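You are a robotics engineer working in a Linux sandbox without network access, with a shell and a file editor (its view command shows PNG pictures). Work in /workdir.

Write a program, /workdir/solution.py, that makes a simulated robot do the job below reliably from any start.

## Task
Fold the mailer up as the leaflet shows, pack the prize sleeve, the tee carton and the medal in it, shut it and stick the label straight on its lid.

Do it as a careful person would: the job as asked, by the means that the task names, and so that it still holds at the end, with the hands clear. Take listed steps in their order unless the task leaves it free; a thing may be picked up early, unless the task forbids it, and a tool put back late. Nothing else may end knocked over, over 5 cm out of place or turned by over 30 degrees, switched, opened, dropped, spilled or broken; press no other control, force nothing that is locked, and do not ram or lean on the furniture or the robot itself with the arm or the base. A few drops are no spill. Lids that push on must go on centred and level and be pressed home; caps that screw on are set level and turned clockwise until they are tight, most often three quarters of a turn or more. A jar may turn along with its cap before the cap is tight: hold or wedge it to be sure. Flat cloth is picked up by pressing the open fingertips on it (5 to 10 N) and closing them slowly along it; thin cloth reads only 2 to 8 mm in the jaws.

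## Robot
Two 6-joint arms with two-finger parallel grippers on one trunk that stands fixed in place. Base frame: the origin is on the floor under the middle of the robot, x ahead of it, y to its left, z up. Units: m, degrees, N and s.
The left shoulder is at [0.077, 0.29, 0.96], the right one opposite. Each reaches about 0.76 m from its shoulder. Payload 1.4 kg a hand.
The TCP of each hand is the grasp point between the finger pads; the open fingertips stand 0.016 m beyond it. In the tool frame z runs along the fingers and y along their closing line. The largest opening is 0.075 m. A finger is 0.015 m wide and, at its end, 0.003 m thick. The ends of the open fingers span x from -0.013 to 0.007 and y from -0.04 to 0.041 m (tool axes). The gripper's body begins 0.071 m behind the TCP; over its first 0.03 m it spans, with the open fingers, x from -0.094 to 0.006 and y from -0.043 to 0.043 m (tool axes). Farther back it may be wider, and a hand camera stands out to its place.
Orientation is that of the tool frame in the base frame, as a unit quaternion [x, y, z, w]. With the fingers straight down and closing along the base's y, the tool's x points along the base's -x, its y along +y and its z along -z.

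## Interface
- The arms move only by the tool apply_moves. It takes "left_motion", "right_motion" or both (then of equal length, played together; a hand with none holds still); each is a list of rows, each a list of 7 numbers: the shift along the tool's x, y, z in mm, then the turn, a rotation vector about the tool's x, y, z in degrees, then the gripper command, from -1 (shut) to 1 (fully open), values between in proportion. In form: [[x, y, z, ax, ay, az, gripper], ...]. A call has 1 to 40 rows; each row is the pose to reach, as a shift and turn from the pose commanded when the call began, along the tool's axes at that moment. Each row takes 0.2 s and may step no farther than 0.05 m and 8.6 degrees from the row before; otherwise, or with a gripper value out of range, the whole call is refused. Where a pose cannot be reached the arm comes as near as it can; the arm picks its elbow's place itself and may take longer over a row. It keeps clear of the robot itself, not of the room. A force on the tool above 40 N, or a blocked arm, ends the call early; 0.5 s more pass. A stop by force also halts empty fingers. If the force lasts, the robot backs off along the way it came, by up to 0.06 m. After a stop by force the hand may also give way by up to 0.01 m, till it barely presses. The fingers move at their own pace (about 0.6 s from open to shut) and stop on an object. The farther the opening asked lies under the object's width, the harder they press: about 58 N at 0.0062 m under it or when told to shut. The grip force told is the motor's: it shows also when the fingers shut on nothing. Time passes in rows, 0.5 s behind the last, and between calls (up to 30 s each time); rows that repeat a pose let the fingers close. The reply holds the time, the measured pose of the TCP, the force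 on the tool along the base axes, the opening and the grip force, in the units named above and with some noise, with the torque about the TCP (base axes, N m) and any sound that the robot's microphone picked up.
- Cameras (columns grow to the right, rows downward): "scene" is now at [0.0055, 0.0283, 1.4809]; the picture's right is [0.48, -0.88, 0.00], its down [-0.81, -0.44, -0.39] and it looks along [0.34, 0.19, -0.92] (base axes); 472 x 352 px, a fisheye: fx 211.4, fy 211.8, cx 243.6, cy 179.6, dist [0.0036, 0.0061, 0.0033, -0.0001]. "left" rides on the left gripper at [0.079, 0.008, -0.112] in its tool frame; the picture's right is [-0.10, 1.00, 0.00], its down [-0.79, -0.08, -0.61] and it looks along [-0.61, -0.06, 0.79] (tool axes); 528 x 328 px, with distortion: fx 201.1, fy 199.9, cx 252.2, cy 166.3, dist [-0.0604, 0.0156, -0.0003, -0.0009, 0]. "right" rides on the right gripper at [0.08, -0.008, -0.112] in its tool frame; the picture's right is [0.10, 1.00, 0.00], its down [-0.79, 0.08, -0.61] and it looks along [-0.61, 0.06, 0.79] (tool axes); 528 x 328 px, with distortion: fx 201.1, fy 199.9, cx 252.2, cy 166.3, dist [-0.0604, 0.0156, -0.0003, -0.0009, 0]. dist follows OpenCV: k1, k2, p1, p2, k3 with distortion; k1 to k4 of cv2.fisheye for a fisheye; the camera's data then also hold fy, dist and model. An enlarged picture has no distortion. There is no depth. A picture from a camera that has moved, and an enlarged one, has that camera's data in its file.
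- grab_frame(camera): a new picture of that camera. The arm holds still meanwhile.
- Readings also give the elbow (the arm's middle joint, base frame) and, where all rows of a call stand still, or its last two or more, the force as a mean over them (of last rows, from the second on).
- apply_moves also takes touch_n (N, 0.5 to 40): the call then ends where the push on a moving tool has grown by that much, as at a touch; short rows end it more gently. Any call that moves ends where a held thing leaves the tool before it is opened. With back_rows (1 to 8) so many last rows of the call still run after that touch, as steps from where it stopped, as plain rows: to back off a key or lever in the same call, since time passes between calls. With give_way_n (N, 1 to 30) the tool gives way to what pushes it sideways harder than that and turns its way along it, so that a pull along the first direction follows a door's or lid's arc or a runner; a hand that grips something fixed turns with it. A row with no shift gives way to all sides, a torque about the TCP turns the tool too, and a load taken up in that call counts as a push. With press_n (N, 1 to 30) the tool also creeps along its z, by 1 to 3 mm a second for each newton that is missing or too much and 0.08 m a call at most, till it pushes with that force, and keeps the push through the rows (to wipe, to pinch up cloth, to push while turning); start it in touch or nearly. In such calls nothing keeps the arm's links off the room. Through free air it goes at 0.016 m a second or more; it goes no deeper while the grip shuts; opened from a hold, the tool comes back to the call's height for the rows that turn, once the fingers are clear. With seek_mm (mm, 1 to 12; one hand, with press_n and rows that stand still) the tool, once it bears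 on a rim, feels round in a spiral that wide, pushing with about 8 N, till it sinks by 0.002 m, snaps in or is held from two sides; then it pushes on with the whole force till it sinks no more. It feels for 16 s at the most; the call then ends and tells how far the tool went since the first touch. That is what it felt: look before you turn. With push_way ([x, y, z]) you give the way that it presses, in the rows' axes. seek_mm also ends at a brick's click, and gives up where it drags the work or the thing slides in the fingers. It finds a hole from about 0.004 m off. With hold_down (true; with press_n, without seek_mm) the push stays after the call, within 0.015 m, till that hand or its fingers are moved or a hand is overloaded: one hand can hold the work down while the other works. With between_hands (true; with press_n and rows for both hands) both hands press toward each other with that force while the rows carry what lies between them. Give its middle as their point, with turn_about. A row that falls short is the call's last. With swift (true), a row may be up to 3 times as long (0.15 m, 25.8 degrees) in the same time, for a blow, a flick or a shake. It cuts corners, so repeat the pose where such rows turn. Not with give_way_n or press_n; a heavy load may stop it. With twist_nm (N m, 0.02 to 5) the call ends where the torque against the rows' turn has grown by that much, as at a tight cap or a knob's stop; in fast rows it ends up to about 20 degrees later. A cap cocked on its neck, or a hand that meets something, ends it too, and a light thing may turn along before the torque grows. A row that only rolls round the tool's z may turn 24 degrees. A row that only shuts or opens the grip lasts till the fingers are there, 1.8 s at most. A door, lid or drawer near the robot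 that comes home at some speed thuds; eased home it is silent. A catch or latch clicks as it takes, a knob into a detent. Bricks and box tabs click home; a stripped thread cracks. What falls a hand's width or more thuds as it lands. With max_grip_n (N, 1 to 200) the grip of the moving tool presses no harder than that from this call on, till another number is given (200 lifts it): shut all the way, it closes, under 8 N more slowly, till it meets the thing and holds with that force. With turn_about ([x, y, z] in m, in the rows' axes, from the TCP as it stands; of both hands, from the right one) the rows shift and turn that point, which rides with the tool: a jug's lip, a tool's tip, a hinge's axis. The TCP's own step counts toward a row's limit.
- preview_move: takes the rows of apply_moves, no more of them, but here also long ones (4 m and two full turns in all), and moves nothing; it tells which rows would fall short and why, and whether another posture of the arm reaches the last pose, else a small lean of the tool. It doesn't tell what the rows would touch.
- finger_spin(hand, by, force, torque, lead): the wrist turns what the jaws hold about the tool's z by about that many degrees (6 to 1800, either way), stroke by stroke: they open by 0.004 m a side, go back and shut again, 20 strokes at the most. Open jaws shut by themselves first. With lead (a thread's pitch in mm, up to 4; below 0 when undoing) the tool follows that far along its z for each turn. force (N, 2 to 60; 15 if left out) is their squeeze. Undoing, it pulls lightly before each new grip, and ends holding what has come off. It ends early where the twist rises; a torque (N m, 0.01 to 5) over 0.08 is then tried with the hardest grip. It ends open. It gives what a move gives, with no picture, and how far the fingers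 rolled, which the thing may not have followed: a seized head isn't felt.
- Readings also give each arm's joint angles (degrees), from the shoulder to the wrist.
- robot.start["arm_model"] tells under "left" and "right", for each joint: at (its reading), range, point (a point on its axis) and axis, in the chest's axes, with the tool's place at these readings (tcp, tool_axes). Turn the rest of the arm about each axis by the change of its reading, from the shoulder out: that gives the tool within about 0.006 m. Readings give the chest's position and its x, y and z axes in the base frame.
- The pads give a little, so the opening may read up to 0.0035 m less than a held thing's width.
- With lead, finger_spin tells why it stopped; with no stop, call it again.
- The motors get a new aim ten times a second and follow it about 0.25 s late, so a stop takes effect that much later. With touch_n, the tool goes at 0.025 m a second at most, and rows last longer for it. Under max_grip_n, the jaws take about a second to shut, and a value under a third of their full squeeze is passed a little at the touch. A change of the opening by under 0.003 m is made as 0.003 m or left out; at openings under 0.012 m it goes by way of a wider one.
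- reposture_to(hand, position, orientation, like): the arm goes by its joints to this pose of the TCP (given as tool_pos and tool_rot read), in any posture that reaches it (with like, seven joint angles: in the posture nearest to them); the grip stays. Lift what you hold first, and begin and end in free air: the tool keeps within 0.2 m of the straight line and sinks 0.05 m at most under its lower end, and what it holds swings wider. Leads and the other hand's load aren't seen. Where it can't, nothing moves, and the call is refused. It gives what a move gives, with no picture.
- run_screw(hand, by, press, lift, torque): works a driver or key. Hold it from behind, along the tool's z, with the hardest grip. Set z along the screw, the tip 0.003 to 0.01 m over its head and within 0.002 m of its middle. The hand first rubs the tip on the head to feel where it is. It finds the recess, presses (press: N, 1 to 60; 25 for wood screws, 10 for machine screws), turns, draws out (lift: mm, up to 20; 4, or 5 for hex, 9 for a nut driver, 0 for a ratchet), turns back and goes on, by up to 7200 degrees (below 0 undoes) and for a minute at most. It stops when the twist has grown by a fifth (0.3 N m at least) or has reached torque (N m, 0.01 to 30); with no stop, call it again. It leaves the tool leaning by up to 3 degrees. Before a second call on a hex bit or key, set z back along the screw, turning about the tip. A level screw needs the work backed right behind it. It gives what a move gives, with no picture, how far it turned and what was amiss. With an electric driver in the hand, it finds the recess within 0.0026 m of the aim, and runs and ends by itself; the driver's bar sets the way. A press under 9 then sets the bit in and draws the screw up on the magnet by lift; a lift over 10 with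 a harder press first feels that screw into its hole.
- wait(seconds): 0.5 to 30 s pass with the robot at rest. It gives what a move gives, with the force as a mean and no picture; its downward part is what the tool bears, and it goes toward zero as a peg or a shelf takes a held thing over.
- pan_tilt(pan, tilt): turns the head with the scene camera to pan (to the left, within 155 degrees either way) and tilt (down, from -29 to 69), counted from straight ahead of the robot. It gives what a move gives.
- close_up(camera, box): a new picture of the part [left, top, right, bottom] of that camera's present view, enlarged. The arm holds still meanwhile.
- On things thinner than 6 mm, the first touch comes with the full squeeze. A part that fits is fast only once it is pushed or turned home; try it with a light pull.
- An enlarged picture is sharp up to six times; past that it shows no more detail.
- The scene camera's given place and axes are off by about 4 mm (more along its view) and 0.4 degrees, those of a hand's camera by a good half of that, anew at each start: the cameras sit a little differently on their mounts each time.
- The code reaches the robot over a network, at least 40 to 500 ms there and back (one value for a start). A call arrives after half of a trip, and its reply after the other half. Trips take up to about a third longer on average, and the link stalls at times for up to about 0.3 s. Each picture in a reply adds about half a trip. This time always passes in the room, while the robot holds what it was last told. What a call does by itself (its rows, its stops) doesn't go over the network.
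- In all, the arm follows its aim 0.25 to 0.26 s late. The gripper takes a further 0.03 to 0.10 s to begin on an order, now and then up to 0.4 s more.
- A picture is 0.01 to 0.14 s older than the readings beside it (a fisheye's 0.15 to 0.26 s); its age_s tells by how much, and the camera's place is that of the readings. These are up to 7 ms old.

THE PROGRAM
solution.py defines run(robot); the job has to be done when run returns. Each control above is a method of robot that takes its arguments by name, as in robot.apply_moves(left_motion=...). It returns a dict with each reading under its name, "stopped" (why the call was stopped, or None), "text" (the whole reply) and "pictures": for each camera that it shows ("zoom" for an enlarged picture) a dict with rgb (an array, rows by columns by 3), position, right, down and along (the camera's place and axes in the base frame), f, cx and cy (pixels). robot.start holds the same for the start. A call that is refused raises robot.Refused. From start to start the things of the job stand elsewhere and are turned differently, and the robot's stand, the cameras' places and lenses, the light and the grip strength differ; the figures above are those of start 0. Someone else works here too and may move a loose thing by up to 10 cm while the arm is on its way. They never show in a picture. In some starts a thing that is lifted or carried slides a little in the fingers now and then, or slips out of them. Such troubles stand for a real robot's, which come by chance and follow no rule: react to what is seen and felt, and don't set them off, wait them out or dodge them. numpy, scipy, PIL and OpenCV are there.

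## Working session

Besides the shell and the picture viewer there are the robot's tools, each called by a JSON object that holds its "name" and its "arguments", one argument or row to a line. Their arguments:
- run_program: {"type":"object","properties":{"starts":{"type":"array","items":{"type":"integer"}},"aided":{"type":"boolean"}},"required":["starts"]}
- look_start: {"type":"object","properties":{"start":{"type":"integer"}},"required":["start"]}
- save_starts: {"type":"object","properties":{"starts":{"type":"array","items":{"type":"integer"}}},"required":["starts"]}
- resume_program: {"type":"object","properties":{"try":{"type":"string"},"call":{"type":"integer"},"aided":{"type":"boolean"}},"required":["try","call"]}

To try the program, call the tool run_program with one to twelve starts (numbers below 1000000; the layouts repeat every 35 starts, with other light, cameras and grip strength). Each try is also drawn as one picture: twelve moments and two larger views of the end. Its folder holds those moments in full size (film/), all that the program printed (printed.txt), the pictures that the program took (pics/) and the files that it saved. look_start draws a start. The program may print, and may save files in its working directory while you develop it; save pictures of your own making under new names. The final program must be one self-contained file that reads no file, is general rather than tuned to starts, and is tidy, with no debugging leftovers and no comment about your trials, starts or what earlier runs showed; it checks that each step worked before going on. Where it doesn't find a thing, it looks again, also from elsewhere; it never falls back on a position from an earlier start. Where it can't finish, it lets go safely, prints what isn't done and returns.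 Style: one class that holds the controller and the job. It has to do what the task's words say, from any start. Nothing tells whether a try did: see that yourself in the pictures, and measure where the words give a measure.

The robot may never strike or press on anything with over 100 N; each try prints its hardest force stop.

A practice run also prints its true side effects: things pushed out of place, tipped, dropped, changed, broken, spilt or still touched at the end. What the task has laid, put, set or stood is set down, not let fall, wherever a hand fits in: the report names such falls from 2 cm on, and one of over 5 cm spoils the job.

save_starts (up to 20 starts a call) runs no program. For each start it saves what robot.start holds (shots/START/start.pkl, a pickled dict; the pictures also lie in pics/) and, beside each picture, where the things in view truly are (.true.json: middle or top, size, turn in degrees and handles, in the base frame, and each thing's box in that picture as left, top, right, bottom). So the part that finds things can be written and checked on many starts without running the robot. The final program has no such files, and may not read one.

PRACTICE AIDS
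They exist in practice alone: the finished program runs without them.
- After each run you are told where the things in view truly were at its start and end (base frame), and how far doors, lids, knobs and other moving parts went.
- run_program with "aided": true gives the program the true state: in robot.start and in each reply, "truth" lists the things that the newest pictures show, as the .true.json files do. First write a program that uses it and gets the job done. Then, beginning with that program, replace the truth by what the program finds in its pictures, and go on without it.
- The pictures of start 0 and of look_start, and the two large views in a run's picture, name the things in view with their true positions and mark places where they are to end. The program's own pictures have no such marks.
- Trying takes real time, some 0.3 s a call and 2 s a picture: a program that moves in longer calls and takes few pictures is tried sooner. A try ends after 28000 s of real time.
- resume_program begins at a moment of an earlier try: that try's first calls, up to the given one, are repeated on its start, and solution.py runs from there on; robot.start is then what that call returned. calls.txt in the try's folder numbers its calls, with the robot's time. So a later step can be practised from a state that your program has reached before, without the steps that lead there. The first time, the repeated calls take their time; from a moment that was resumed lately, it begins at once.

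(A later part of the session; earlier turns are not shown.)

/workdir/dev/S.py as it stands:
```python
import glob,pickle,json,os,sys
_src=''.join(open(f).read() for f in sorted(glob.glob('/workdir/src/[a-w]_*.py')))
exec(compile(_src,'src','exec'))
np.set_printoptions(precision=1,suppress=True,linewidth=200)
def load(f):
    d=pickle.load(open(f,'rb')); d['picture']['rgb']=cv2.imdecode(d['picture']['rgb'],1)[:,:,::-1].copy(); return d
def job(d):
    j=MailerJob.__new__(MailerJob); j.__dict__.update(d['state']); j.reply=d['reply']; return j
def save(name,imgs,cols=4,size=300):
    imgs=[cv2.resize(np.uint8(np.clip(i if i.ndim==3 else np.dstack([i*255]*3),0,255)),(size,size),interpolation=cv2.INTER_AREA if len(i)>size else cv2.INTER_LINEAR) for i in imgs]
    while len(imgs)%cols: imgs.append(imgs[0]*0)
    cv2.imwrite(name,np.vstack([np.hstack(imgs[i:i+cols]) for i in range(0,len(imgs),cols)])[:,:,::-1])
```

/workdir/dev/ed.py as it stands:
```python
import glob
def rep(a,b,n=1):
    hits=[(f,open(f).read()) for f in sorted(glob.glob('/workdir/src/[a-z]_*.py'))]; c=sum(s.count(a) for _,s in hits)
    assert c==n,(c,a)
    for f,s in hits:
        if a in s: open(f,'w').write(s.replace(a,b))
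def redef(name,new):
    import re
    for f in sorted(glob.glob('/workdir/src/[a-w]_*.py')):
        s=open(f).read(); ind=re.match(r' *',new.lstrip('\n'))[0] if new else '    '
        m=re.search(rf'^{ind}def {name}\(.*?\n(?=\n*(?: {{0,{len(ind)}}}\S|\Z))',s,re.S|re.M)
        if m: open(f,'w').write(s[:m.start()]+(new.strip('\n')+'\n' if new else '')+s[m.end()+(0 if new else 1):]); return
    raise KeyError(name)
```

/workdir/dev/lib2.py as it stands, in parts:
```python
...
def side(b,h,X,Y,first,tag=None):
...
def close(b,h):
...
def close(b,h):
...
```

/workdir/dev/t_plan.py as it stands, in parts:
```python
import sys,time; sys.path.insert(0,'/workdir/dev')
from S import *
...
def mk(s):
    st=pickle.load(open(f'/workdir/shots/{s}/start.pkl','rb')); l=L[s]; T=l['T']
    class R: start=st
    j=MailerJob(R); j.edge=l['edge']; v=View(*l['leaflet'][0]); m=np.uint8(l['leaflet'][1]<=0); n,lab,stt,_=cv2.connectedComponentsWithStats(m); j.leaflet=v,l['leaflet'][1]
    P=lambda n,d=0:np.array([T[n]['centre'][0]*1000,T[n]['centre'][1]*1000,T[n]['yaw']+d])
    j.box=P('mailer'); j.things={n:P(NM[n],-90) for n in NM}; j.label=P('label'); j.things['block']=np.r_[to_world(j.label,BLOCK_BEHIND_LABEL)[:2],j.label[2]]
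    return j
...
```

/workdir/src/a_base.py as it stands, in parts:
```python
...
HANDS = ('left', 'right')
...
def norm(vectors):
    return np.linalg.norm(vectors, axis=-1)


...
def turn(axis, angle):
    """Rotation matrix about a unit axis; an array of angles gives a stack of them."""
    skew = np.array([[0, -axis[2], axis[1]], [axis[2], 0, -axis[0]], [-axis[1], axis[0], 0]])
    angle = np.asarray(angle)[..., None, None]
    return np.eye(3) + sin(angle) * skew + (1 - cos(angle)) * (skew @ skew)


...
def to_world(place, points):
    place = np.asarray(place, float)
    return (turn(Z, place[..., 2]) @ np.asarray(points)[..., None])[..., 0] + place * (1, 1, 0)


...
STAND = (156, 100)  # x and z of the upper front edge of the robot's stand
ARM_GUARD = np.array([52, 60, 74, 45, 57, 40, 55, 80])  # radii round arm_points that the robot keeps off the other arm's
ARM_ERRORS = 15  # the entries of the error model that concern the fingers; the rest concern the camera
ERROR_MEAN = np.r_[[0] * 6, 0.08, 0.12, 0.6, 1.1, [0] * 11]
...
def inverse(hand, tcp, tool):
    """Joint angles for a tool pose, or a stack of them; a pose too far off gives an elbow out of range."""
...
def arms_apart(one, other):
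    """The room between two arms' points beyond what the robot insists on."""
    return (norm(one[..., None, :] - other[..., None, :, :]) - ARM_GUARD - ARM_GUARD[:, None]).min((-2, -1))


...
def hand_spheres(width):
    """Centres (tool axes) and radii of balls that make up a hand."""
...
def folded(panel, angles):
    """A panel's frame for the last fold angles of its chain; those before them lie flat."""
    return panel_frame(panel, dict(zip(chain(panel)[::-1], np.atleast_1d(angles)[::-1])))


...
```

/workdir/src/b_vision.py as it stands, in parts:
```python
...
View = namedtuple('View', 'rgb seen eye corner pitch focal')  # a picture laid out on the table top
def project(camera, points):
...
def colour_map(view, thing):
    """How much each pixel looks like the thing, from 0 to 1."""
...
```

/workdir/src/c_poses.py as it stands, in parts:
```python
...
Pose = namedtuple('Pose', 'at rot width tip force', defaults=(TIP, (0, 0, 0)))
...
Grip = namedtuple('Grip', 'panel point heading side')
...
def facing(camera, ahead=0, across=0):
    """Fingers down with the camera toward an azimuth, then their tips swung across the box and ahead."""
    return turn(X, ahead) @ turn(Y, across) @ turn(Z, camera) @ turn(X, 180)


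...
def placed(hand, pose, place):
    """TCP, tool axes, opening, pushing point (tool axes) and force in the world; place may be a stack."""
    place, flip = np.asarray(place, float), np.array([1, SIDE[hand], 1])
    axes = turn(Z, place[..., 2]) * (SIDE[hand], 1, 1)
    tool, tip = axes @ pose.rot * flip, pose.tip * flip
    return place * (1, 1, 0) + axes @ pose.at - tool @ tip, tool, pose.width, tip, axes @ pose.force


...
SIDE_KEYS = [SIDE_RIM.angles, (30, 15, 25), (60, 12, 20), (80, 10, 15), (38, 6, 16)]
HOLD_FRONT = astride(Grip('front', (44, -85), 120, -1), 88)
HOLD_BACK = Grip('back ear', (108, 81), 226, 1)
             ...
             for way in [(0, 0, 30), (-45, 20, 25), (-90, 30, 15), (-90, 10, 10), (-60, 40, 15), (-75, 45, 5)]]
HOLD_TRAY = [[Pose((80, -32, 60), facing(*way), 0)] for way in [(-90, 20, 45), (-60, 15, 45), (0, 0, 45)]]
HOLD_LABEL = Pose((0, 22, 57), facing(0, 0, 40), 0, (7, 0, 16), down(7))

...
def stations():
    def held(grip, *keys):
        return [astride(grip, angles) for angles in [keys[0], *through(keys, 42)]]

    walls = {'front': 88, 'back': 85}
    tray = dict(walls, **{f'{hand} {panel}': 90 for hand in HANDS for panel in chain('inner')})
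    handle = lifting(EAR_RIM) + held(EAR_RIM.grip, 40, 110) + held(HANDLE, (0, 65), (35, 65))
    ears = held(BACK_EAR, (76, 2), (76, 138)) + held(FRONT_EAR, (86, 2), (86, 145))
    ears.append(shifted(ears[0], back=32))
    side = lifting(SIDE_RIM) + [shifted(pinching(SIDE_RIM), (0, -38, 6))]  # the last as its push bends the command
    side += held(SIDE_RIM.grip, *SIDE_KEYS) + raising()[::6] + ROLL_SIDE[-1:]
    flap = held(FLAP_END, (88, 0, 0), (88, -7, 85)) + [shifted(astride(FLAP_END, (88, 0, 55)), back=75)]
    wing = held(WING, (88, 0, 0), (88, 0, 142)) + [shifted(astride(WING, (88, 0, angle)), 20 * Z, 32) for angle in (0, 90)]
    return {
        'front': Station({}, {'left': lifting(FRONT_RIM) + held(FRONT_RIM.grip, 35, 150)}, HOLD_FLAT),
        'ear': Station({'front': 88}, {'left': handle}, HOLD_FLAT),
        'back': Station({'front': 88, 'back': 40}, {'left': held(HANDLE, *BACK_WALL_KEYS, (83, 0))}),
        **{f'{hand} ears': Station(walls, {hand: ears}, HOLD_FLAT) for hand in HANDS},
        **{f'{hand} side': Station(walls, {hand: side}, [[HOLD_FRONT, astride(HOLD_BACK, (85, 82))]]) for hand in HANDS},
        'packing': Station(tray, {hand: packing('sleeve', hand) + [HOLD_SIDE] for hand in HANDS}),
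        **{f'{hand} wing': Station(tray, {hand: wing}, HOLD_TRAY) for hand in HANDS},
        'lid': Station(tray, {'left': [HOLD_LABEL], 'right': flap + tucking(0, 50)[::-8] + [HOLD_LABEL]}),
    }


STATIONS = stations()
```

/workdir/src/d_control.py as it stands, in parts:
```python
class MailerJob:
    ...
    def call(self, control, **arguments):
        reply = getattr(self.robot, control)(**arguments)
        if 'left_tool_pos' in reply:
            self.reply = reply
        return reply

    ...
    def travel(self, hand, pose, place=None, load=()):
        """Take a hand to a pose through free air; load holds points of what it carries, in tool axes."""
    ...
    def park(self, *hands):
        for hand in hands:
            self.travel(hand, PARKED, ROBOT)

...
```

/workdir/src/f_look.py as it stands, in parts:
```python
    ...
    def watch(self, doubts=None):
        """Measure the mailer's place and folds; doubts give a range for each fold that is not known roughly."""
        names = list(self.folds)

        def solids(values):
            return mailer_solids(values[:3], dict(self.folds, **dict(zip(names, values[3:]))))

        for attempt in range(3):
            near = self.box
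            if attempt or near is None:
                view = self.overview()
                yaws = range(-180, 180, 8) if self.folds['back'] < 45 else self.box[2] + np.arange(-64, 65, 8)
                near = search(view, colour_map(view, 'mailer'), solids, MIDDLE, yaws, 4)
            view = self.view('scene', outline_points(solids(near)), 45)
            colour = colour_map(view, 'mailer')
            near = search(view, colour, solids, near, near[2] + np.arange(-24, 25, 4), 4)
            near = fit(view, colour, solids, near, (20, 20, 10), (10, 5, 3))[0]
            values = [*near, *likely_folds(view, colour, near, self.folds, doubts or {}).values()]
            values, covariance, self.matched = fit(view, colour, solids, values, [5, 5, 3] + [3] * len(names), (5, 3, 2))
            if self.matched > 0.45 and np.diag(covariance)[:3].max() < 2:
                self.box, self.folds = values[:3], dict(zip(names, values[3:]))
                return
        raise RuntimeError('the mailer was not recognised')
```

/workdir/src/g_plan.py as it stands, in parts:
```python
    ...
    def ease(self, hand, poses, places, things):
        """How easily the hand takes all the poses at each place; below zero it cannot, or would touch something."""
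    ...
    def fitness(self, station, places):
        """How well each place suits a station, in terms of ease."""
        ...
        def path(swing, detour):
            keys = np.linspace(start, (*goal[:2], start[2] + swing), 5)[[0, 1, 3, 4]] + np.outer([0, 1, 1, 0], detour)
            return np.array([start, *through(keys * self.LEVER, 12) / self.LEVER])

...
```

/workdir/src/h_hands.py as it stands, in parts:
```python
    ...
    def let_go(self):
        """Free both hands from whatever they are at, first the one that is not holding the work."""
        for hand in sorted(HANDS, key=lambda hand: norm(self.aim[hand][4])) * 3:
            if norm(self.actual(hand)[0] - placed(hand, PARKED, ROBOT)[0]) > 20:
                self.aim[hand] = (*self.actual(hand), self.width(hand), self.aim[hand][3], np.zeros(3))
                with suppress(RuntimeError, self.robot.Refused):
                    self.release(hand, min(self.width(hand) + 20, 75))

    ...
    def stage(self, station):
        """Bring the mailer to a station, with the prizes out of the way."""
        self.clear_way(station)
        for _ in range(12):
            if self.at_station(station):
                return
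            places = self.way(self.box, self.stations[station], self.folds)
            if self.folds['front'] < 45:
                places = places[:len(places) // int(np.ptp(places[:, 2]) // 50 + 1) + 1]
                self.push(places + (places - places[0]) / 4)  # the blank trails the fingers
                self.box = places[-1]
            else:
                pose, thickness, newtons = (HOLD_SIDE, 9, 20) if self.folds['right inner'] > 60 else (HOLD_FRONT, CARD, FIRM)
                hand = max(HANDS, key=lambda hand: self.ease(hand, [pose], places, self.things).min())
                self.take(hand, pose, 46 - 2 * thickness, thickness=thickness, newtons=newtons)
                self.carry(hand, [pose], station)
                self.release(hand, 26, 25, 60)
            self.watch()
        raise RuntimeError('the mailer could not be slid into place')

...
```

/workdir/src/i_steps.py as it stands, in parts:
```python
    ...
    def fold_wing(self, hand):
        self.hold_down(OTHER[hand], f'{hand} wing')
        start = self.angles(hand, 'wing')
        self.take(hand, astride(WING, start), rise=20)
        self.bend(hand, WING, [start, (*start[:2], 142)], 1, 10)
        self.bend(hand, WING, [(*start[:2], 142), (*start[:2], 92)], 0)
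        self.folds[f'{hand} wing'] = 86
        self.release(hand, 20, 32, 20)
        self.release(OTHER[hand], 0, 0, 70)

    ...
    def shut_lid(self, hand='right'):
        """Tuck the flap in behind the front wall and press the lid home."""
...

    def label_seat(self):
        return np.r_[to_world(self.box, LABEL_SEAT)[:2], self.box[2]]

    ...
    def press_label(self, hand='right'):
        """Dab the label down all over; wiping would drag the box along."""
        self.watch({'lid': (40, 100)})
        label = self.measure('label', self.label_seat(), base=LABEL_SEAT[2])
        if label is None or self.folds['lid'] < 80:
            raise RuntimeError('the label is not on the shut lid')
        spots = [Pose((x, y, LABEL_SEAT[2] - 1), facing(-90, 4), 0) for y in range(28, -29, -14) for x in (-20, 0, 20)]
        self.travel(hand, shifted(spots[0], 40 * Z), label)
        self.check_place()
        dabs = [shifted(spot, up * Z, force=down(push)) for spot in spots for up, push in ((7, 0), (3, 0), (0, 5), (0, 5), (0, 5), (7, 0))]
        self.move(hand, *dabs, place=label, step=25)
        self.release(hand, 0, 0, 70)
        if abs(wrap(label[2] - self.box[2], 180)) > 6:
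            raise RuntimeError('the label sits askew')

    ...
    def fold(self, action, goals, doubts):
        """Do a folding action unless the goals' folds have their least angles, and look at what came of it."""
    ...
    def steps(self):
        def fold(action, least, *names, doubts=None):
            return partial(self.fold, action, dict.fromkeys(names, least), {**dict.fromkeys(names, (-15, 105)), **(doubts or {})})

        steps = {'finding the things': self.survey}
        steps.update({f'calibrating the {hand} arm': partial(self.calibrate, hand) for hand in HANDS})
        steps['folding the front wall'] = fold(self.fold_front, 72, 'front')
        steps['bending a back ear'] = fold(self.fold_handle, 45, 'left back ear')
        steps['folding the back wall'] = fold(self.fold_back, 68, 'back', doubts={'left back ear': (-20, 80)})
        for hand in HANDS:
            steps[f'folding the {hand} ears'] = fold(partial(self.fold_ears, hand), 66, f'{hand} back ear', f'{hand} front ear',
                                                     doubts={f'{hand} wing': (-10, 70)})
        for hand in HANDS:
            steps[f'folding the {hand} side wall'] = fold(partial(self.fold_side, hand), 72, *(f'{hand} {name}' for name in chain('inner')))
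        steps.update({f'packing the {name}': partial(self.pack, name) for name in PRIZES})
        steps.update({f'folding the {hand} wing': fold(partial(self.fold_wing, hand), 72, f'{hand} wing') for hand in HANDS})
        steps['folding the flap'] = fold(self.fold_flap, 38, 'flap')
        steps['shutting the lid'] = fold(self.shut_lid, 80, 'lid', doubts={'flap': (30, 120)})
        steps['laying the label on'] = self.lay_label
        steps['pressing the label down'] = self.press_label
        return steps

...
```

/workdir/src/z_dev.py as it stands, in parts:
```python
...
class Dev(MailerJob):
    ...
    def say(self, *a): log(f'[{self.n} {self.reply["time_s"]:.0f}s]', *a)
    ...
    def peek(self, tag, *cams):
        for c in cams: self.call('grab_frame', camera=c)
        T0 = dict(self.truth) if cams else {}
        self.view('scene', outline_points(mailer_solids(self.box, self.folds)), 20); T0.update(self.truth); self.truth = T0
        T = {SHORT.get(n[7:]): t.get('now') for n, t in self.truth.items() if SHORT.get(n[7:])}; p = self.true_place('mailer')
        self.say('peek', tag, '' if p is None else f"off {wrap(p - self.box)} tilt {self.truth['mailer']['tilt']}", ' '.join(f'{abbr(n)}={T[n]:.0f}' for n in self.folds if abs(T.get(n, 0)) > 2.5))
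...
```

```bash
cd /workdir; cat > /tmp/e1.py <<'E'
import sys; sys.path.insert(0,'/workdir/dev')
from ed import *
rep("ARM_GUARD = np.array([52, 60, 74, 45, 57, 40, 55, 80])  # radii round arm_points that the robot keeps off the other arm's\n",
"ARM_GUARD = np.add.outer(*[[52, 60, 74, 45, 57, 40, 55, 80]] * 2)  # the robot keeps the two arms' points so far apart\nARM_GUARD[5:, 5:] -= 45  # the wrists are kept apart by the poses themselves\n")
rep("- ARM_GUARD - ARM_GUARD[:, None]).min((-2, -1))","- ARM_GUARD).min((-2, -1))")
rep("Grip('front', (44, -85), 120, -1)","Grip('front', (41, -85), 126, -1)")
rep("[(-90, 20, 45), (-60, 15, 45), (0, 0, 45)]","[(-90, 20, 47), (-70, 15, 50)]")
E
python3 /tmp/e1.py && dev/mk; (python3 dev/t_plan.py 0 3 7 12 21 28 > /tmp/p1.txt & python3 dev/t_plan.py 17 33 10 19 26 5 > /tmp/p2.txt; wait); cat /tmp/p1.txt /tmp/p2.txt
```

```text
0 270 [ 657 -257] ff(420,100,-48) ee(420,100,-48) bb(420,60,-90) le(420,60,-90) re(405,40,-78) ls(420,20,-84) rs(420,20,-84) pp(420,20,-84) lw(420,20,-84) rw(420,20,-84) ll(420,20,-84) way [] 10s
3 192 [ 415 -304] ff(420,100,-48) ee(420,100,-48) bb(405,80,-90) le(405,80,-90) re(360,40,-72) ls(405,100,-90) rs(405,100,-90) pp(405,60,-78) lw(405,60,-78) rw(405,60,-78) ll(405,60,-78) way [(2, 0)] 9s
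7 273 [ 604 -309] ff(420,100,-48) ee(420,100,-48) bb(420,60,-90) le(420,60,-90) re(405,40,-78) ls(420,20,-84) rs(420,20,-84) pp(420,20,-84) lw(420,20,-84) rw(420,20,-84) ll(420,20,-84) way [] 9s
12 270 [ 616 -171] ff(420,100,-48) ee(420,100,-48) bb(420,60,-90) le(420,60,-90) re(405,40,-78) ls(420,20,-84) rs(420,20,-84) pp(420,20,-84) lw(420,20,-84) rw(420,20,-84) ll(420,20,-84) way [] 9s
21 321 [ 652 -351] ff(450,120,-42)=7 ee(450,120,-36) bb(420,60,-90) le(420,60,-90) re(405,40,-78) ls(420,20,-84) rs(420,20,-84) pp(420,20,-84) lw(420,20,-84) rw(420,20,-84) ll(420,20,-84) way [] 8s
28 315 [ 580 -141] ff(435,140,-48)=5 ee(435,140,-48)=8 bb(420,60,-90) le(420,60,-90) re(405,-40,-84) ls(420,-20,-96) rs(420,-20,-96) pp(420,-20,-96) lw(420,-20,-96) rw(420,-20,-96) ll(420,-20,-96) way [(0, -8)] 8s
17 228 [ 523 -140] ff(405,220,-42) ee(405,220,-42) bb(405,80,-90) le(405,80,-90) re(345,-60,-84) ls(390,20,-90)=8 rs(390,20,-90)=8 pp(390,20,-90) lw(390,20,-90) rw(390,20,-90) ll(390,20,-90) way [] 9s
33 222 [ 426 -250] ff(420,100,-48) ee(420,100,-48) bb(435,100,-84) le(435,100,-84) re(375,80,-72) ls(420,100,-84) rs(375,140,-66) pp(405,60,-78) lw(405,60,-78) rw(405,60,-78) ll(405,60,-78) way [(2, 0)] 9s
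10 312 [ 623 -293] ff(435,160,-42) ee(435,160,-42) bb(435,100,-84) le(435,100,-84) re(405,40,-78) ls(420,20,-84) rs(420,20,-84) pp(420,20,-84) lw(420,20,-84) rw(420,20,-84) ll(420,20,-84) way [] 8s
19 222 [611 -82] ff(420,140,-48) ee(420,140,-48) bb(420,60,-90) le(420,60,-90) re(405,20,-78) ls(420,20,-84) rs(420,20,-84) pp(420,20,-84) lw(420,20,-84) rw(420,20,-84) ll(420,20,-84) way [(2, -13)] 9s
26 228 [609 -69] ff(405,160,-42) ee(405,160,-42) bb(435,100,-84) le(435,100,-84) re(405,40,-78) ls(420,20,-84) rs(420,20,-84) pp(420,20,-84) lw(420,20,-84) rw(420,20,-84) ll(420,20,-84) way [] 9s
5 276 [ 533 -352] ff(420,100,-48) ee(420,100,-48) bb(420,60,-90) le(420,60,-90) re(405,40,-78) ls(405,20,-90) rs(405,20,-90) pp(405,20,-90) lw(405,20,-90) rw(405,20,-90) ll(405,20,-90) way [] 9s
```

```bash
cd /workdir; cat > /tmp/e1.py <<'E'
import sys; sys.path.insert(0,'/workdir/dev')
from ed import *
rep("HOLD_LABEL = Pose(","BESIDE_LID = Pose((120, -35, 45), facing(0, 0, 45), 75)\nHOLD_LABEL = Pose(")
rep('''        raise RuntimeError('the mailer was not recognised')
''','''        raise RuntimeError('the mailer was not recognised')

    def watch_lid(self):
        """From above, a lid that stands ajar looks shut; so a hand's camera looks along it from the side."""
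        hand = max(HANDS, key=lambda hand: self.ease(hand, [BESIDE_LID], self.box, self.things)[0])
        self.travel(hand, BESIDE_LID)
        camera = self.camera(hand, self.call('grab_frame', camera=hand)['pictures'][hand])
        colour = colour_map(View(np.float32(camera['rgb']), 1, *[None] * 4), 'mailer')
        self.park(hand)
        for angle in range(0, 91, 2):
            rot, shift = folded('lid', (90, angle))
            above = to_world(self.box, [rot @ (x, y, -7) + shift for x in (-20, 0) for y in range(176, 197, 2)])
            self.folds['lid'] = angle
            if np.mean(map_coordinates(colour, project(camera, above).T[::-1], order=1)) > 0.5:
                break
''')
E
python3 /tmp/e1.py; cat > src/x5.py <<'E'
_bend = Dev.bend
def bend(self, *a, **k):
    _bend(self, *a, **k); self.peek('bend')
Dev.bend = bend
def _run(self):
    self.stations = {n: self.stations.get(n, self.box.copy()) for n in STATIONS}
    self.say({n: self.fitness(n, self.box) for n in list(STATIONS)[-4:]})
    Dev.run0(self)
    self.peek('end'); self.watch_lid(); self.say('lid', self.folds['lid'])
Dev.run0, Dev.run = Dev.run, _run
E
dev/mk from=074_19:414:17 tries=2 x=x5.py
```

```text
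(no output)
```

{"name": "resume_program", "arguments": {
  "try": "074_start19",
  "call": 414,
  "aided": true
}}

```text
start 19: the program ran to its end; ended at 1175 s after 66 calls; force stops 1, the hardest at 40 N; side effects: none; picture: runs/082_start19/film.png
truly, at the start (base frame, m): mailer middle [0.334, 0.191, 0.741], turned -114.0 degrees; prize sleeve middle [0.481, 0.346, 0.761], turned 77.0 degrees; mailer inside top [0.337, 0.189, 0.743], turned -114.0 degrees; tee carton middle [0.587, 0.305, 0.749], turned 104.0 degrees; medal middle [0.32, -0.226, 0.749], turned -148.0 degrees; label middle [0.598, -0.077, 0.804], turned -112.0 degrees; mailer right inner wall middle [0.263, 0.031, 0.741], turned to -0.0 degrees (shut 90.0, open 0.0); mailer front wall middle [0.263, 0.222, 0.741], turned to 0.0 degrees (shut 90.0, open 0.0); mailer right wall top middle [0.275, 0.059, 0.741], turned to -0.0 degrees (shut 90.0, open 0.0); mailer left front ear middle [0.306, 0.314, 0.741], turned to -0.0 degrees (shut 90.0, open 0.0); mailer right outer wall middle [0.288, 0.088, 0.741], turned to -0.0 degrees (shut 90.0, open 0.0); mailer left outer wall middle [0.379, 0.293, 0.741], turned to -0.0 degrees (shut 90.0, open 0.0); mailer right back ear middle [0.362, 0.067, 0.741], turned to 0.0 degrees (shut 90.0, open 0.0); mailer left wall top middle [0.392, 0.322, 0.741], turned to -0.0 degrees (shut 90.0, open 0.0); mailer right front ear middle [0.223, 0.129, 0.741], turned to -0.0 degrees (shut 90.0, open 0.0); mailer left inner wall middle [0.405, 0.35, 0.741], turned to -0.0 degrees (shut 90.0, open 0.0)
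truly, at the end (base frame, m): mailer middle [0.455, 0.109, 0.741], turned -117.0 degrees; prize sleeve middle [0.473, 0.137, 0.764], turned -27.0 degrees; mailer inside top [0.459, 0.108, 0.743], turned -117.0 degrees; tee carton middle [0.451, 0.084, 0.752], turned 153.0 degrees; medal middle [0.448, 0.085, 0.77], turned -117.0 degrees; label middle [0.598, -0.077, 0.804], turned -112.0 degrees; mailer left front ear middle [0.467, 0.193, 0.769], turned to 89.4 degrees (shut 90.0, open 0.0); mailer left wall top middle [0.492, 0.181, 0.799], turned to 80.7 degrees (shut 90.0, open 0.0); mailer front wall middle [0.412, 0.132, 0.77], turned to 89.5 degrees (shut 90.0, open 0.0); mailer left lid wing middle [0.516, 0.162, 0.846], turned to 83.8 degrees (shut 90.0, open 0.0); mailer left outer wall middle [0.493, 0.184, 0.77], turned to 89.6 degrees (shut 90.0, open 0.0); mailer left inner wall middle [0.49, 0.177, 0.772], turned to 98.5 degrees (shut 90.0, open 0.0)
truly, parts that move: mailer right inner wall turns from 90 (shut) to 0 (open) degrees: -0 at the start, -0.1 to 100.2 on the way, 84.4 at the end; mailer front wall turns from 90 (shut) to 0 (open) degrees: 0 at the start, 0 to 144.8 on the way, 89.5 at the end; mailer right wall top turns from 90 (shut) to 0 (open) degrees: -0 at the start, -0.2 to 97.8 on the way, 94.8 at the end; mailer left front ear turns from 90 (shut) to 0 (open) degrees: -0 at the start, -18.7 to 144.2 on the way, 89.4 at the end; mailer right outer wall turns from 90 (shut) to 0 (open) degrees: -0 at the start, -1.5 to 90.5 on the way, 89.5 at the end; mailer left outer wall turns from 90 (shut) to 0 (open) degrees: -0 at the start, -1.1 to 90.5 on the way, 89.6 at the end; mailer right back ear turns from 90 (shut) to 0 (open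) degrees: 0 at the start, -1.3 to 137.3 on the way, 89.4 at the end; mailer left wall top turns from 90 (shut) to 0 (open) degrees: -0 at the start, -0.3 to 98.5 on the way, 80.7 at the end
retry 450 folding the right wing : the right wing fold did not stay
retry 476 folding the right wing : the right wing fold did not stay
halt at 14
```

```bash
cd /workdir; cut -c1-230 runs/082_start19/log.txt | sed 's/ F=.*L=/ L=/; s/[LR][oti]=[0-9()]* //g; s/[LR][fb]e=[0-9()]* //g'; grep -v "travel" runs/082_start19/moves.txt | cut -c1-170 | head -24
```

```text
[414 1010s] {'packing': array([9.]), 'left wing': array([9.]), 'right wing': array([-12.5]), 'lid': array([9.])}
[414 1010s] == STEP 13 folding the left wing
[422 1024s] grip fold_wing>take>clamp>check_grip left 2.1
[423 1030s] grip fold_wing>bend>check_grip left 2.1
[425 1040s] peek bend off [ 1.6  3.6 -0.8] tilt 0 T=-5 Lw=141
[426 1044s] grip fold_wing>bend>check_grip left 2.1
[427 1044s] peek bend off [ 1.6  3.6 -0.8] tilt 0 Lw=92
[432 1055s] watch [406.7  78.4 -84.4] m0.85 err [-0.3 -3.6  0.6] tilt 0 F=89 B=90 Lw=83
[432 1055s] == STEP 14 folding the right wing
[440 1070s] grip fold_wing>take>clamp>check_grip right 2.1
[441 1076s] grip fold_wing>bend>check_grip right 2.1
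[443 1087s] peek bend off [ 34.3  17.6 -25.6] tilt 0 F=90 Rw=114
[444 1090s] grip fold_wing>bend>check_grip right 2.1
[445 1090s] peek bend off [ 37.3  19.6 -24.6] tilt 1 F=90 Rw=69
[450 1102s] watch [ 443.5   94.3 -108.4] m0.81 err [-0.5 -3.7 -0.4] tilt 0 F=89 B=91 Lw=84 Rw=63
[450 1102s] FAILED folding the right wing : the right wing fold did not stay / None []
[450 1102s] == STEP 14 folding the right wing
[455 1112s] grip fold_wing>hold_down>stage>take>clamp>check_grip left 8.8
[456 1115s] grip fold_wing>hold_down>stage>carry>check_grip left 8.8
[459 1120s] watch [408.8  84.9 -84.2] m0.88 err [-1.2 -4.1 -0.2] tilt 0 F=89 B=91 Lw=84 Rw=63
[466 1135s] grip fold_wing>take>clamp>check_grip right 2.1
[467 1138s] grip fold_wing>bend>check_grip right 2.1
[469 1149s] peek bend off [ 44.2  20.1 -32.8] tilt 0 F=90 B=90 Rw=106
[470 1152s] grip fold_wing>bend>check_grip right 2.1
[471 1152s] peek bend off [ 46.2  24.1 -32.8] tilt 0 F=90 Rw=60
[476 1165s] watch [ 454.1  105.2 -116.7] m0.80 err [-0.9 -3.8  0.3] tilt 0 F=90 B=91 Lw=83 Rw=61
[476 1165s] FAILED folding the right wing : the right wing fold did not stay / None []
[476 1165s] END real 214 cpu 4
[477 1165s] peek end off [ 0.9  3.8 -0.3] tilt 0 F=90 Lw=84
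[480 1174s] lid 42
418 fold_wing>hold_down>move r tip [ 80.8 -34.1  60.2] lag [-2.  -0.9  0.3] w 0.0 F [-2. -1. 15.]
421 fold_wing>take>move l tip [107.2  53.8 112. ] lag [0.3 2.2 0.8] w 35.9 F [ 0. -0. -0.] r tip [ 80.7 -34.3  60.3] lag [-2.2 -0.9  0.4] w 0.0 F [ 0.  1. 13.]
422 fold_wing>take>clamp>move l tip [107.1  53.  111.6] lag [-0.5  2.   0.5] w 2.1 F [-0. -0. -0.] r tip [ 80.7 -34.3  60.3] lag [-2.2 -0.9  0.4] w 0.0 F [-0.  1. 12.]
423 fold_wing>bend>move l tip [ 42.8  30.5 113.3] lag [-1.2 -3.2  1. ] w 2.1 F [-0.  0.  2.] r tip [ 80.7 -34.2  60.3] lag [-2.1 -0.9  0.4] w 0.0 F [-0. -0. 13.]
424 fold_wing>bend>wait l tip [ 42.8  30.5 113.3] lag [-1.2 -3.2  1. ] w 2.1 F [-2.  0.  1.] r tip [ 80.7 -34.2  60.3] lag [-2.1 -0.9  0.4] w 0.0 F [ 0. -0. 14.]
426 fold_wing>bend>move l tip [ 71.   16.6 114.5] lag [-2.7 -0.   1.6] w 2.1 F [-1. -0.  2.] r tip [ 80.7 -34.2  60.3] lag [-2.1 -0.9  0.4] w 0.0 F [-1.  0. 13.]
428 fold_wing>release>draw_off l tip [ 70.9   0.  156.2] lag [-0.   0.7 -2.2] w 20.0 F [ 0. -1. -0.] r tip [ 80.7 -34.2  60.3] lag [-2.1 -0.9  0.4] w 0.0 F [-1.  0. 13.]
430 fold_wing>release>draw_off r tip [ 77.5 -33.4 131.2] lag [-1.5  2.2  1.1] w 0.0 F [-1. -1. -2.]
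436 fold_wing>hold_down>move l tip [105.7 -52.7  20.8] lag [-22.4  21.8 -37.2] w 0.0 F [-0. -1. -1.]
439 fold_wing>take>move l tip [106.5 -53.3  20.1] lag [-23.   22.4 -37.8] w 0.0 F [-1. -1.  0.] r tip [105.8  50.7 111.6] lag [ 0.  -0.8  0.2] w 35.6 F [ 1.  1. -0.]
440 fold_wing>take>clamp>move l tip [106.5 -53.3  20.1] lag [-23.   22.4 -37.8] w 0.0 F [-0.  0.  0.] r tip [106.4  50.7 110.3] lag [ 0.1 -1.4 -0.9] w 2.1 F [ 1. -1.  0.]
441 fold_wing>bend>move l tip [106.5 -53.3  20.1] lag [-23.   22.4 -37.8] w 0.0 F [-1. -1. -0.] r tip [ 48.9  27.7 111.3] lag [-4.1 -3.8 -1. ] w 2.1 F [-1. -2. -0.]
442 fold_wing>bend>wait l tip [106.5 -53.3  20.1] lag [-23.   22.4 -37.8] w 0.0 F [ 1. -0. -0.] r tip [ 48.9  27.7 111.3] lag [-4.1 -3.8 -1. ] w 2.1 F [-1. -1. -0.]
444 fold_wing>bend>move l tip [106.5 -53.3  20.1] lag [-23.   22.4 -37.8] w 0.0 F [-0.  0. -0.] r tip [ 72.5  21.  114.1] lag [ 2.2 -1.3  1.1] w 2.1 F [-0. -0.  1.]
446 fold_wing>release>draw_off l tip [106.5 -53.3  20.1] lag [-23.   22.4 -37.8] w 0.0 F [-0. -0.  0.] r tip [ 69.9  -0.1 155.9] lag [ 0.4  0.3 -2.5] w 20.0 F [-1. -1. -1
448 fold_wing>release>draw_off l tip [ 82.  -32.3 129.1] lag [-0.5  1.8 -0.8] w 0.0 F [-0. -1. -2.]
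454 fold_wing>hold_down>stage>take>move l tip [ 78.8 -29.8  41.7] lag [-3.  -0.3 -0.3] w 28.1 F [-1.  0. -0.]
455 fold_wing>hold_down>stage>take>clamp>move l tip [ 79.7 -27.   43. ] lag [-0.1 -0.4  1. ] w 8.8 F [-1.  0.  1.]
456 fold_wing>hold_down>stage>carry l tip [ 40.  -87.2  43.6] lag [2.7 4.2 1.5] w 8.8 F [0. 1. 2.]
457 fold_wing>hold_down>stage>release>draw_off l tip [ 81.3 -38.3 123.1] lag [ 1.1  1.3 -0.5] w 26.0 F [-0.  1. -2.]
462 fold_wing>hold_down>move l tip [105.5 -51.9  23.2] lag [-21.7  21.5 -34.8] w 0.0 F [-3.  1.  1.]
465 fold_wing>take>move l tip [106.  -52.1  23.2] lag [-22.   21.9 -34.8] w 0.0 F [-2. -0. -1.] r tip [ 86.8  21.6 112.5] lag [0.6 0.3 0. ] w 35.6 F [-2. -0.  0.]
466 fold_wing>take>clamp>move l tip [106.  -52.1  23.2] lag [-22.   21.9 -34.8] w 0.0 F [-0.  1. -0.] r tip [ 86.2  23.7 113.3] lag [2.5 1.1 0.8] w 2.1 F [-1. -0.  0.]
467 fold_wing>bend>move l tip [106.  -52.1  23.2] lag [-22.   21.9 -34.8] w 0.0 F [-0.  0.  1.] r tip [ 51.9  27.5 113.4] lag [-2.7 -6.8  1.2] w 2.1 F [-0. -2.  1.]
```

View /workdir/runs/082_start19/film.png

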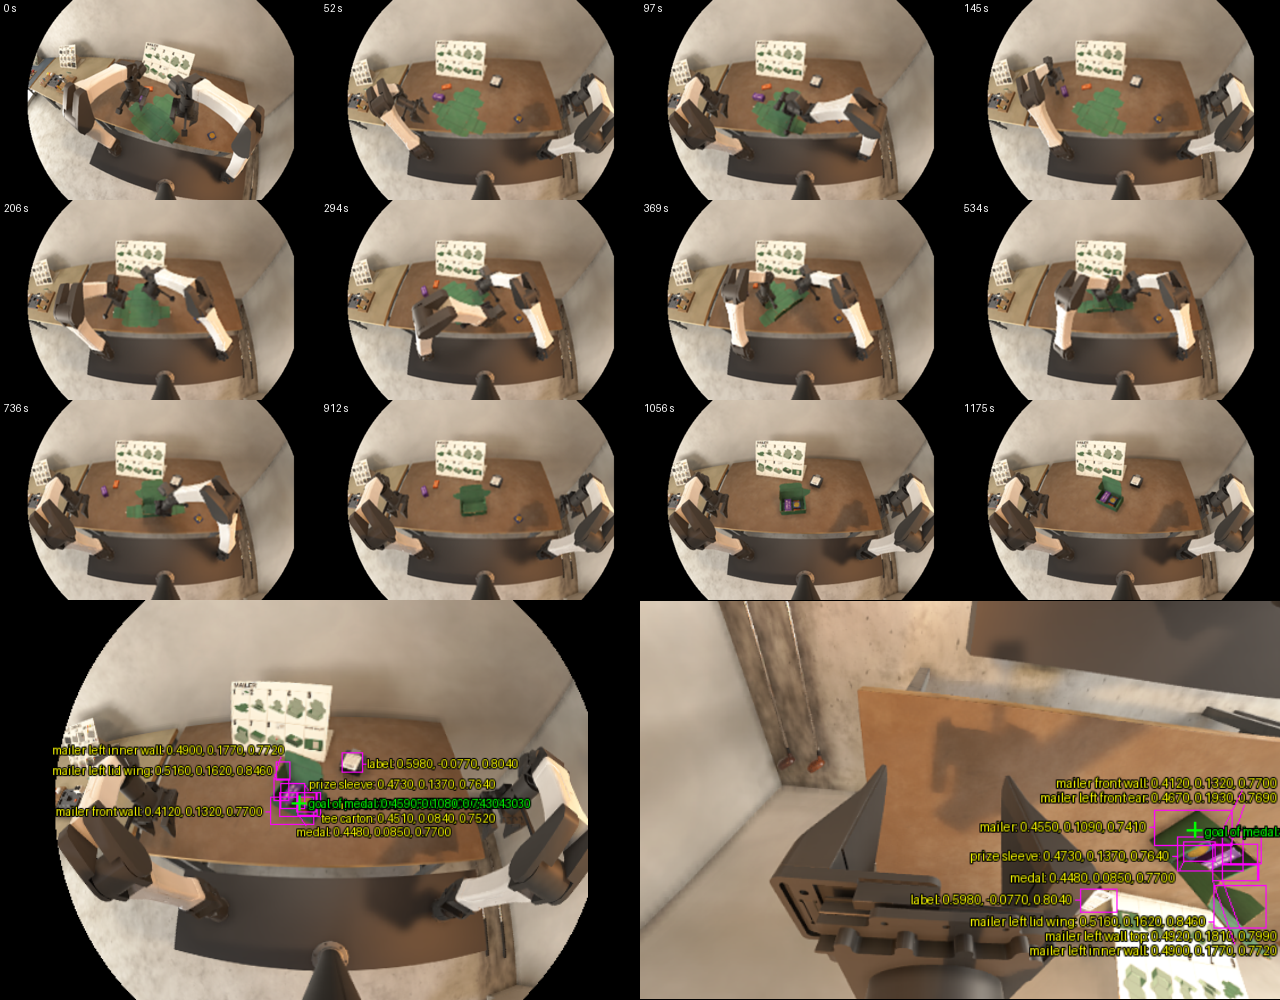

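```bash
cd /workdir; cat > /tmp/t.py <<'E'
import sys; sys.path.insert(0,'/workdir/dev')
from t_plan import *
j=mk(19)
def balls(h,q,p=(400,40,-90)):
    tcp,tool=placed(h,q,p)[:2]; c,r=hand_spheres(q.width); return c@tool.T+tcp,r
def gap(a,b):
    (c,r),(e,s)=balls('right',a),balls('left',b); m=norm(c[:,None]-e)-r[:,None]-s; return round(m.min())
j.AMPLE=30
P=[(406,78,-84),(420,20,-84),(405,60,-78),(420,-20,-96),(390,20,-90)]
print('work',{h:j.ease(h,STATIONS[h+' wing'].work[h],P,{}) for h in HANDS})
print('old',{h:j.ease(h,HOLD_TRAY[0],P,{}) for h in HANDS})
for lean in (60,70):
  for sw in (-15,0,15,30):
    q=Pose((66,-25,61),turn(Z,-sw)@facing(-90,0,lean),0); c,r=balls('left',q)
    print(lean,sw,q.rot[:,2].round(1),[j.ease(h,[q],P,{}).round() for h in HANDS],min(gap(w,q) for w in STATIONS['right wing'].work['right']),(c[:,2]-r).min().round(), inverse('left',*placed('left',q,P[1])[:2]).round())
E
python3 /tmp/t.py; ls runs/082_start19/p_047*; BARE=1 python3 - <<'E'
import sys; sys.path.insert(0,'/workdir/dev')
from S import *
d=load('/workdir/runs/082_start19/p_0479.pkl'); cv2.imwrite('/tmp/a.png',cv2.resize(d['picture']['rgb'][:,:,::-1],None,fx=1.5,fy=1.5))
E
```

```text
work {'left': array([22, 11, 12, 14, 19]), 'right': array([-12,  14,  10,  11,  10])}
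old {'left': array([22, 26, 16, 30, 22]), 'right': array([30, 30, 30, 26, 22])}
60 -15 [-0.8 -0.2 -0.5] [array([28, 28, 28, 28, 28]), array([28, 28, 25, 28, 28])] 42 53.0 [10. 48. 99. 32. 30.  1.]
60 0 [-0.9 -0.  -0.5] [array([28, 30, 27, 28, 29]), array([30, 28, 28, 30, 30])] 37 53.0 [  9.  39. 120.  -3.  33.  28.]
60 15 [-0.8  0.2 -0.5] [array([23, 25, 15, 30, 25]), array([30, 30, 30, 25, 25])] 29 53.0 [ 10.  34. 136. -32.  42.  50.]
60 30 [-0.8  0.4 -0.5] [array([10, 13,  3, 27, 12]), array([28, 27, 30, 13, 14])] 21 53.0 [ 13.  33. 148. -53.  56.  67.]
70 -15 [-0.9 -0.2 -0.3] [array([20, 18, 18, 19, 18]), array([18, 19, 15, 18, 18])] 52 51.0 [ 8. 53. 97. 34. 20. -3.]
70 0 [-0.9 -0.  -0.3] [array([18, 21, 21, 18, 19]), array([22, 18, 18, 21, 21])] 47 51.0 [  7.  44. 123. -18.  24.  34.]
70 15 [-0.9  0.2 -0.3] [array([21, 22, 12, 26, 22]), array([30, 26, 26, 22, 23])] 42 51.0 [  8.  43. 139. -54.  34.  58.]
70 30 [-0.8  0.5 -0.3] [array([ 8,  9, -1, 24, 10]), array([21, 24, 30,  9, 10])] 36 51.0 [ 11.  44. 150. -78.  50.  72.]
runs/082_start19/p_0471.pkl
runs/082_start19/p_0476.pkl
runs/082_start19/p_0477.pkl
runs/082_start19/p_0479.pkl
```

View /tmp/a.png

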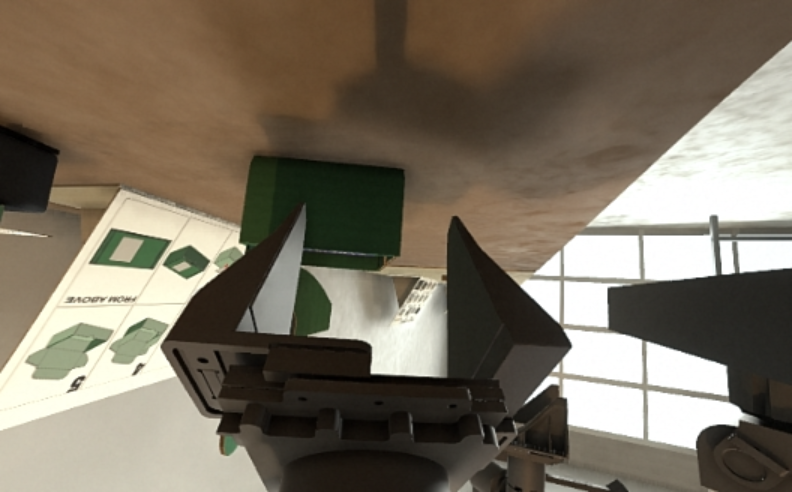

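```bash
cd /workdir; cat > /tmp/e1.py <<'E'
import sys; sys.path.insert(0,'/workdir/dev')
from ed import *
rep("HOLD_TRAY = [[Pose((80, -32, 60), facing(*way), 0)] for way in [(-90, 20, 47), (-70, 15, 50)]]","HOLD_TRAY = Pose((64, -25, 63), facing(-90, 0, 68), 0)")
rep("{hand: wing}, HOLD_TRAY)","{hand: wing}, [[HOLD_TRAY]])")
rep("(*start[:2], 142)","(*start[:2], 146)",2)
rep("(88, 0, 142)","(88, 0, 146)")
rep('''            if np.mean(map_coordinates(colour, project(camera, above).T[::-1], order=1)) > 0.5:
                break
''','''            if np.mean(map_coordinates(colour, project(camera, above).T[::-1], order=1)) > 0.5:
                break
        self.watch({'lid': (-15, 55), 'flap': (30, 120)} if self.folds['lid'] < 52 else None)
''')
rep('''    def label_seat(self):''','''    def close(self):
        try:
            self.shut_lid()
        finally:
            self.let_go()
            self.watch({'lid': (0, 90)})
            self.watch_lid()
        if self.folds['lid'] < 87:
            raise RuntimeError('the lid stands ajar')

    def label_seat(self):''')
rep("fold(self.shut_lid, 80, 'lid', doubts={'flap': (30, 120)})","self.close")
rep('''        self.watch({'lid': (40, 100)})
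''','''        self.watch()
''')
rep('''        if label is None or self.folds['lid'] < 80:
            raise RuntimeError('the label is not on the shut lid')''','''        if label is None:
            raise RuntimeError('the label is not on the lid')''')
E
python3 /tmp/e1.py; cat > src/x5.py <<'E'
_bend = Dev.bend
def bend(self, *a, **k):
    _bend(self, *a, **k); self.peek('bend')
Dev.bend = bend
def _run(self):
    self.stations = {n: self.stations.get(n, np.array([420., 20, -84])) for n in STATIONS}
    Dev.run0(self)
    self.peek('end'); self.watch_lid(); self.say('lid', self.folds['lid'])
Dev.run0, Dev.run = Dev.run, _run
E
dev/mk from=074_19:414 tries=2 x=x5.py
```

```text
(no output)
```

{"name": "resume_program", "arguments": {
  "try": "074_start19",
  "call": 414,
  "aided": true
}}

```text
start 19: the program ran to its end; ended at 1320 s after 118 calls; force stops 0; side effects: none; picture: runs/083_start19/film.png
truly, at the start (base frame, m): mailer middle [0.334, 0.191, 0.741], turned -114.0 degrees; prize sleeve middle [0.481, 0.346, 0.761], turned 77.0 degrees; mailer inside top [0.337, 0.189, 0.743], turned -114.0 degrees; tee carton middle [0.587, 0.305, 0.749], turned 104.0 degrees; medal middle [0.32, -0.226, 0.749], turned -148.0 degrees; label middle [0.598, -0.077, 0.804], turned -112.0 degrees; mailer right inner wall middle [0.263, 0.031, 0.741], turned to -0.0 degrees (shut 90.0, open 0.0); mailer front wall middle [0.263, 0.222, 0.741], turned to 0.0 degrees (shut 90.0, open 0.0); mailer right wall top middle [0.275, 0.059, 0.741], turned to -0.0 degrees (shut 90.0, open 0.0); mailer left front ear middle [0.306, 0.314, 0.741], turned to -0.0 degrees (shut 90.0, open 0.0); mailer right outer wall middle [0.288, 0.088,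 0.741], turned to -0.0 degrees (shut 90.0, open 0.0); mailer left outer wall middle [0.379, 0.293, 0.741], turned to -0.0 degrees (shut 90.0, open 0.0); mailer right back ear middle [0.362, 0.067, 0.741], turned to 0.0 degrees (shut 90.0, open 0.0); mailer left wall top middle [0.392, 0.322, 0.741], turned to -0.0 degrees (shut 90.0, open 0.0); mailer right front ear middle [0.223, 0.129, 0.741], turned to -0.0 degrees (shut 90.0, open 0.0); mailer left inner wall middle [0.405, 0.35, 0.741], turned to -0.0 degrees (shut 90.0, open 0.0)
truly, at the end (base frame, m): mailer middle [0.427, 0.029, 0.741], turned -84.0 degrees; label middle [0.422, 0.007, 0.798], turned -84.0 degrees; mailer left wall top middle [0.419, 0.109, 0.798], turned to 94.7 degrees (shut 90.0, open 0.0); mailer left front ear middle [0.391, 0.106, 0.769], turned to 89.4 degrees (shut 90.0, open 0.0); mailer left outer wall middle [0.418, 0.112, 0.77], turned to 89.5 degrees (shut 90.0, open 0.0); mailer left inner wall middle [0.419, 0.105, 0.77], turned to 84.5 degrees (shut 90.0, open 0.0)
truly, parts that move: mailer right inner wall turns from 90 (shut) to 0 (open) degrees: -0 at the start, -0 to 96.1 on the way, 84.5 at the end; mailer front wall turns from 90 (shut) to 0 (open) degrees: 0 at the start, 0 to 89.5 on the way, 89.1 at the end; mailer right wall top turns from 90 (shut) to 0 (open) degrees: -0 at the start, -0 to 95 on the way, 94.8 at the end; mailer left front ear turns from 90 (shut) to 0 (open) degrees: -0 at the start, -0 to 90 on the way, 89.4 at the end; mailer right outer wall turns from 90 (shut) to 0 (open) degrees: -0 at the start, -0 to 89.8 on the way, 89.5 at the end; mailer left outer wall turns from 90 (shut) to 0 (open) degrees: -0 at the start, -0 to 90.4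 on the way, 89.5 at the end; mailer right back ear turns from 90 (shut) to 0 (open) degrees: 0 at the start, 0 to 0 on the way, 0 at the end; mailer left wall top turns from 90 (shut) to 0 (open) degrees: -0 at the start, -0 to 94.9 on the way, 94.7 at the end
retry 471 folding the flap : the flap fold did not stay
The mailer is folded, packed, shut and labelled.
```

```bash
cd /workdir; cut -c1-230 runs/083_start19/log.txt | sed 's/[LR][oti]=[0-9()]* //g; s/[LR][fb]e=[0-9()]* //g' | grep -v " grip "; python3 - <<'E'
import cv2
i=cv2.imread('/workdir/runs/083_start19/film.png'); cv2.imwrite('/tmp/a.png',i[600:])
E
```

```text
[414 1010s] == STEP 13 folding the left wing
[423 1028s] watch [422.   27.6 -84.1] m0.87 err [-0.  -3.4 -0.1] tilt 0 F=89 B=90 Rbe=77
[433 1059s] peek bend off [0.  6.4 0.1] tilt 0 F=89 T=-10 Lw=145
[435 1062s] peek bend off [1.  6.4 0.1] tilt 0 F=89 Lw=92
[440 1075s] watch [422.4  29.6 -83.6] m0.83 err [-0.6 -4.4  0.4] tilt 0 F=89 B=90 Lw=86
[440 1075s] == STEP 14 folding the right wing
[451 1107s] peek bend off [ 0.6  4.4 -0.4] tilt 0 F=90 L=-3 T=-10 Lw=86 Rw=144
[453 1110s] peek bend off [ 0.6  4.4 -0.4] tilt 0 F=90 L=-3 Lw=86 Rw=92
[458 1124s] watch [422.3  29.9 -83.6] m0.81 err [-0.7 -4.1  0.4] tilt 0 F=89 B=90 Lw=86 Rw=86
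[458 1124s] == STEP 15 folding the flap
[466 1143s] peek bend off [ 2.7  4.1 -0.4] tilt 4 F=90 B=89 T=90 Lw=86 Rw=86
[468 1146s] peek bend off [ 6.7  6.1 -0.4] tilt 0 F=90 B=90 T=52 Lw=86 Rw=86
[471 1154s] watch [428.2  32.5 -83.5] m0.81 err [-0.8 -3.5  0.5] tilt 0 F=90 B=89 T=38 Lw=86 Rw=86
[471 1154s] FAILED folding the flap : the flap fold did not stay / None []
[471 1154s] == STEP 15 folding the flap
[479 1172s] peek bend off [ 0.8  4.5 -0.5] tilt 3 F=90 B=89 L=-3 T=93 Lw=86 Rw=86
[481 1175s] peek bend off [ 1.8  6.5 -0.5] tilt 0 F=90 B=89 L=-3 T=57 Lw=86 Rw=86
[484 1183s] watch [429.2  34.4 -83.7] m0.82 err [-0.8 -4.6  0.3] tilt 0 F=90 B=89 T=54 Lw=86 Rw=86
[484 1183s] == STEP 16 shutting the lid
[497 1223s] watch [427.5  32.8 -84.9] m0.97 err [-0.5 -4.2  0.1] tilt 0 F=89 B=91 L=90 T=90 Lw=86(89) Rw=86
[501 1232s] watch [427.4  32.8 -85. ] m0.97 err [-0.6 -4.2  0. ] tilt 0 F=89 B=91 L=90 T=90 Lw=86(89) Rw=86
[501 1232s] == STEP 17 laying the label on
[502 1232s] watch [427.4  32.8 -85. ] m0.96 err [-0.6 -4.2  0. ] tilt 0 F=89 B=91 L=91 T=90 Lw=86(89) Rw=86
[503 1232s] measure label scene None 
[504 1232s] measure label scene [ 598.4  -82.  -112.2] err [ 0.4 -5.  -0.2]
[510 1250s] measure label scene [422.7  14.9 -85.4] err [ 2.7 -3.1 -0.4]
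[511 1250s] watch [427.3  32.8 -84.9] m0.95 err [-0.7 -4.2  0.1] tilt 0 F=89 B=91 L=91 T=90 Lw=86(89) Rw=86(89)
[518 1276s] == STEP 18 pressing the label down
[519 1276s] watch [427.3  32.6 -85. ] m0.97 err [-0.7 -4.4 -0. ] tilt 0 F=89 B=91 L=91 T=90 Lw=86(89) Rw=86
[520 1276s] measure label scene [420.4  10.5 -85.3] err [-2.6 -4.5 -0.3]
[527 1311s] END real 422 cpu 9
[528 1311s] peek end off [-0.3 -3.6  1. ] tilt 0 Lw=89
[532 1320s] watch [426.5  24.9 -83.6] m0.97 err [-0.5 -4.1  0.4] tilt 0 F=89 B=91 L=90 T=90 Lw=86 Rw=86
[532 1320s] lid 90.33734226092966
```

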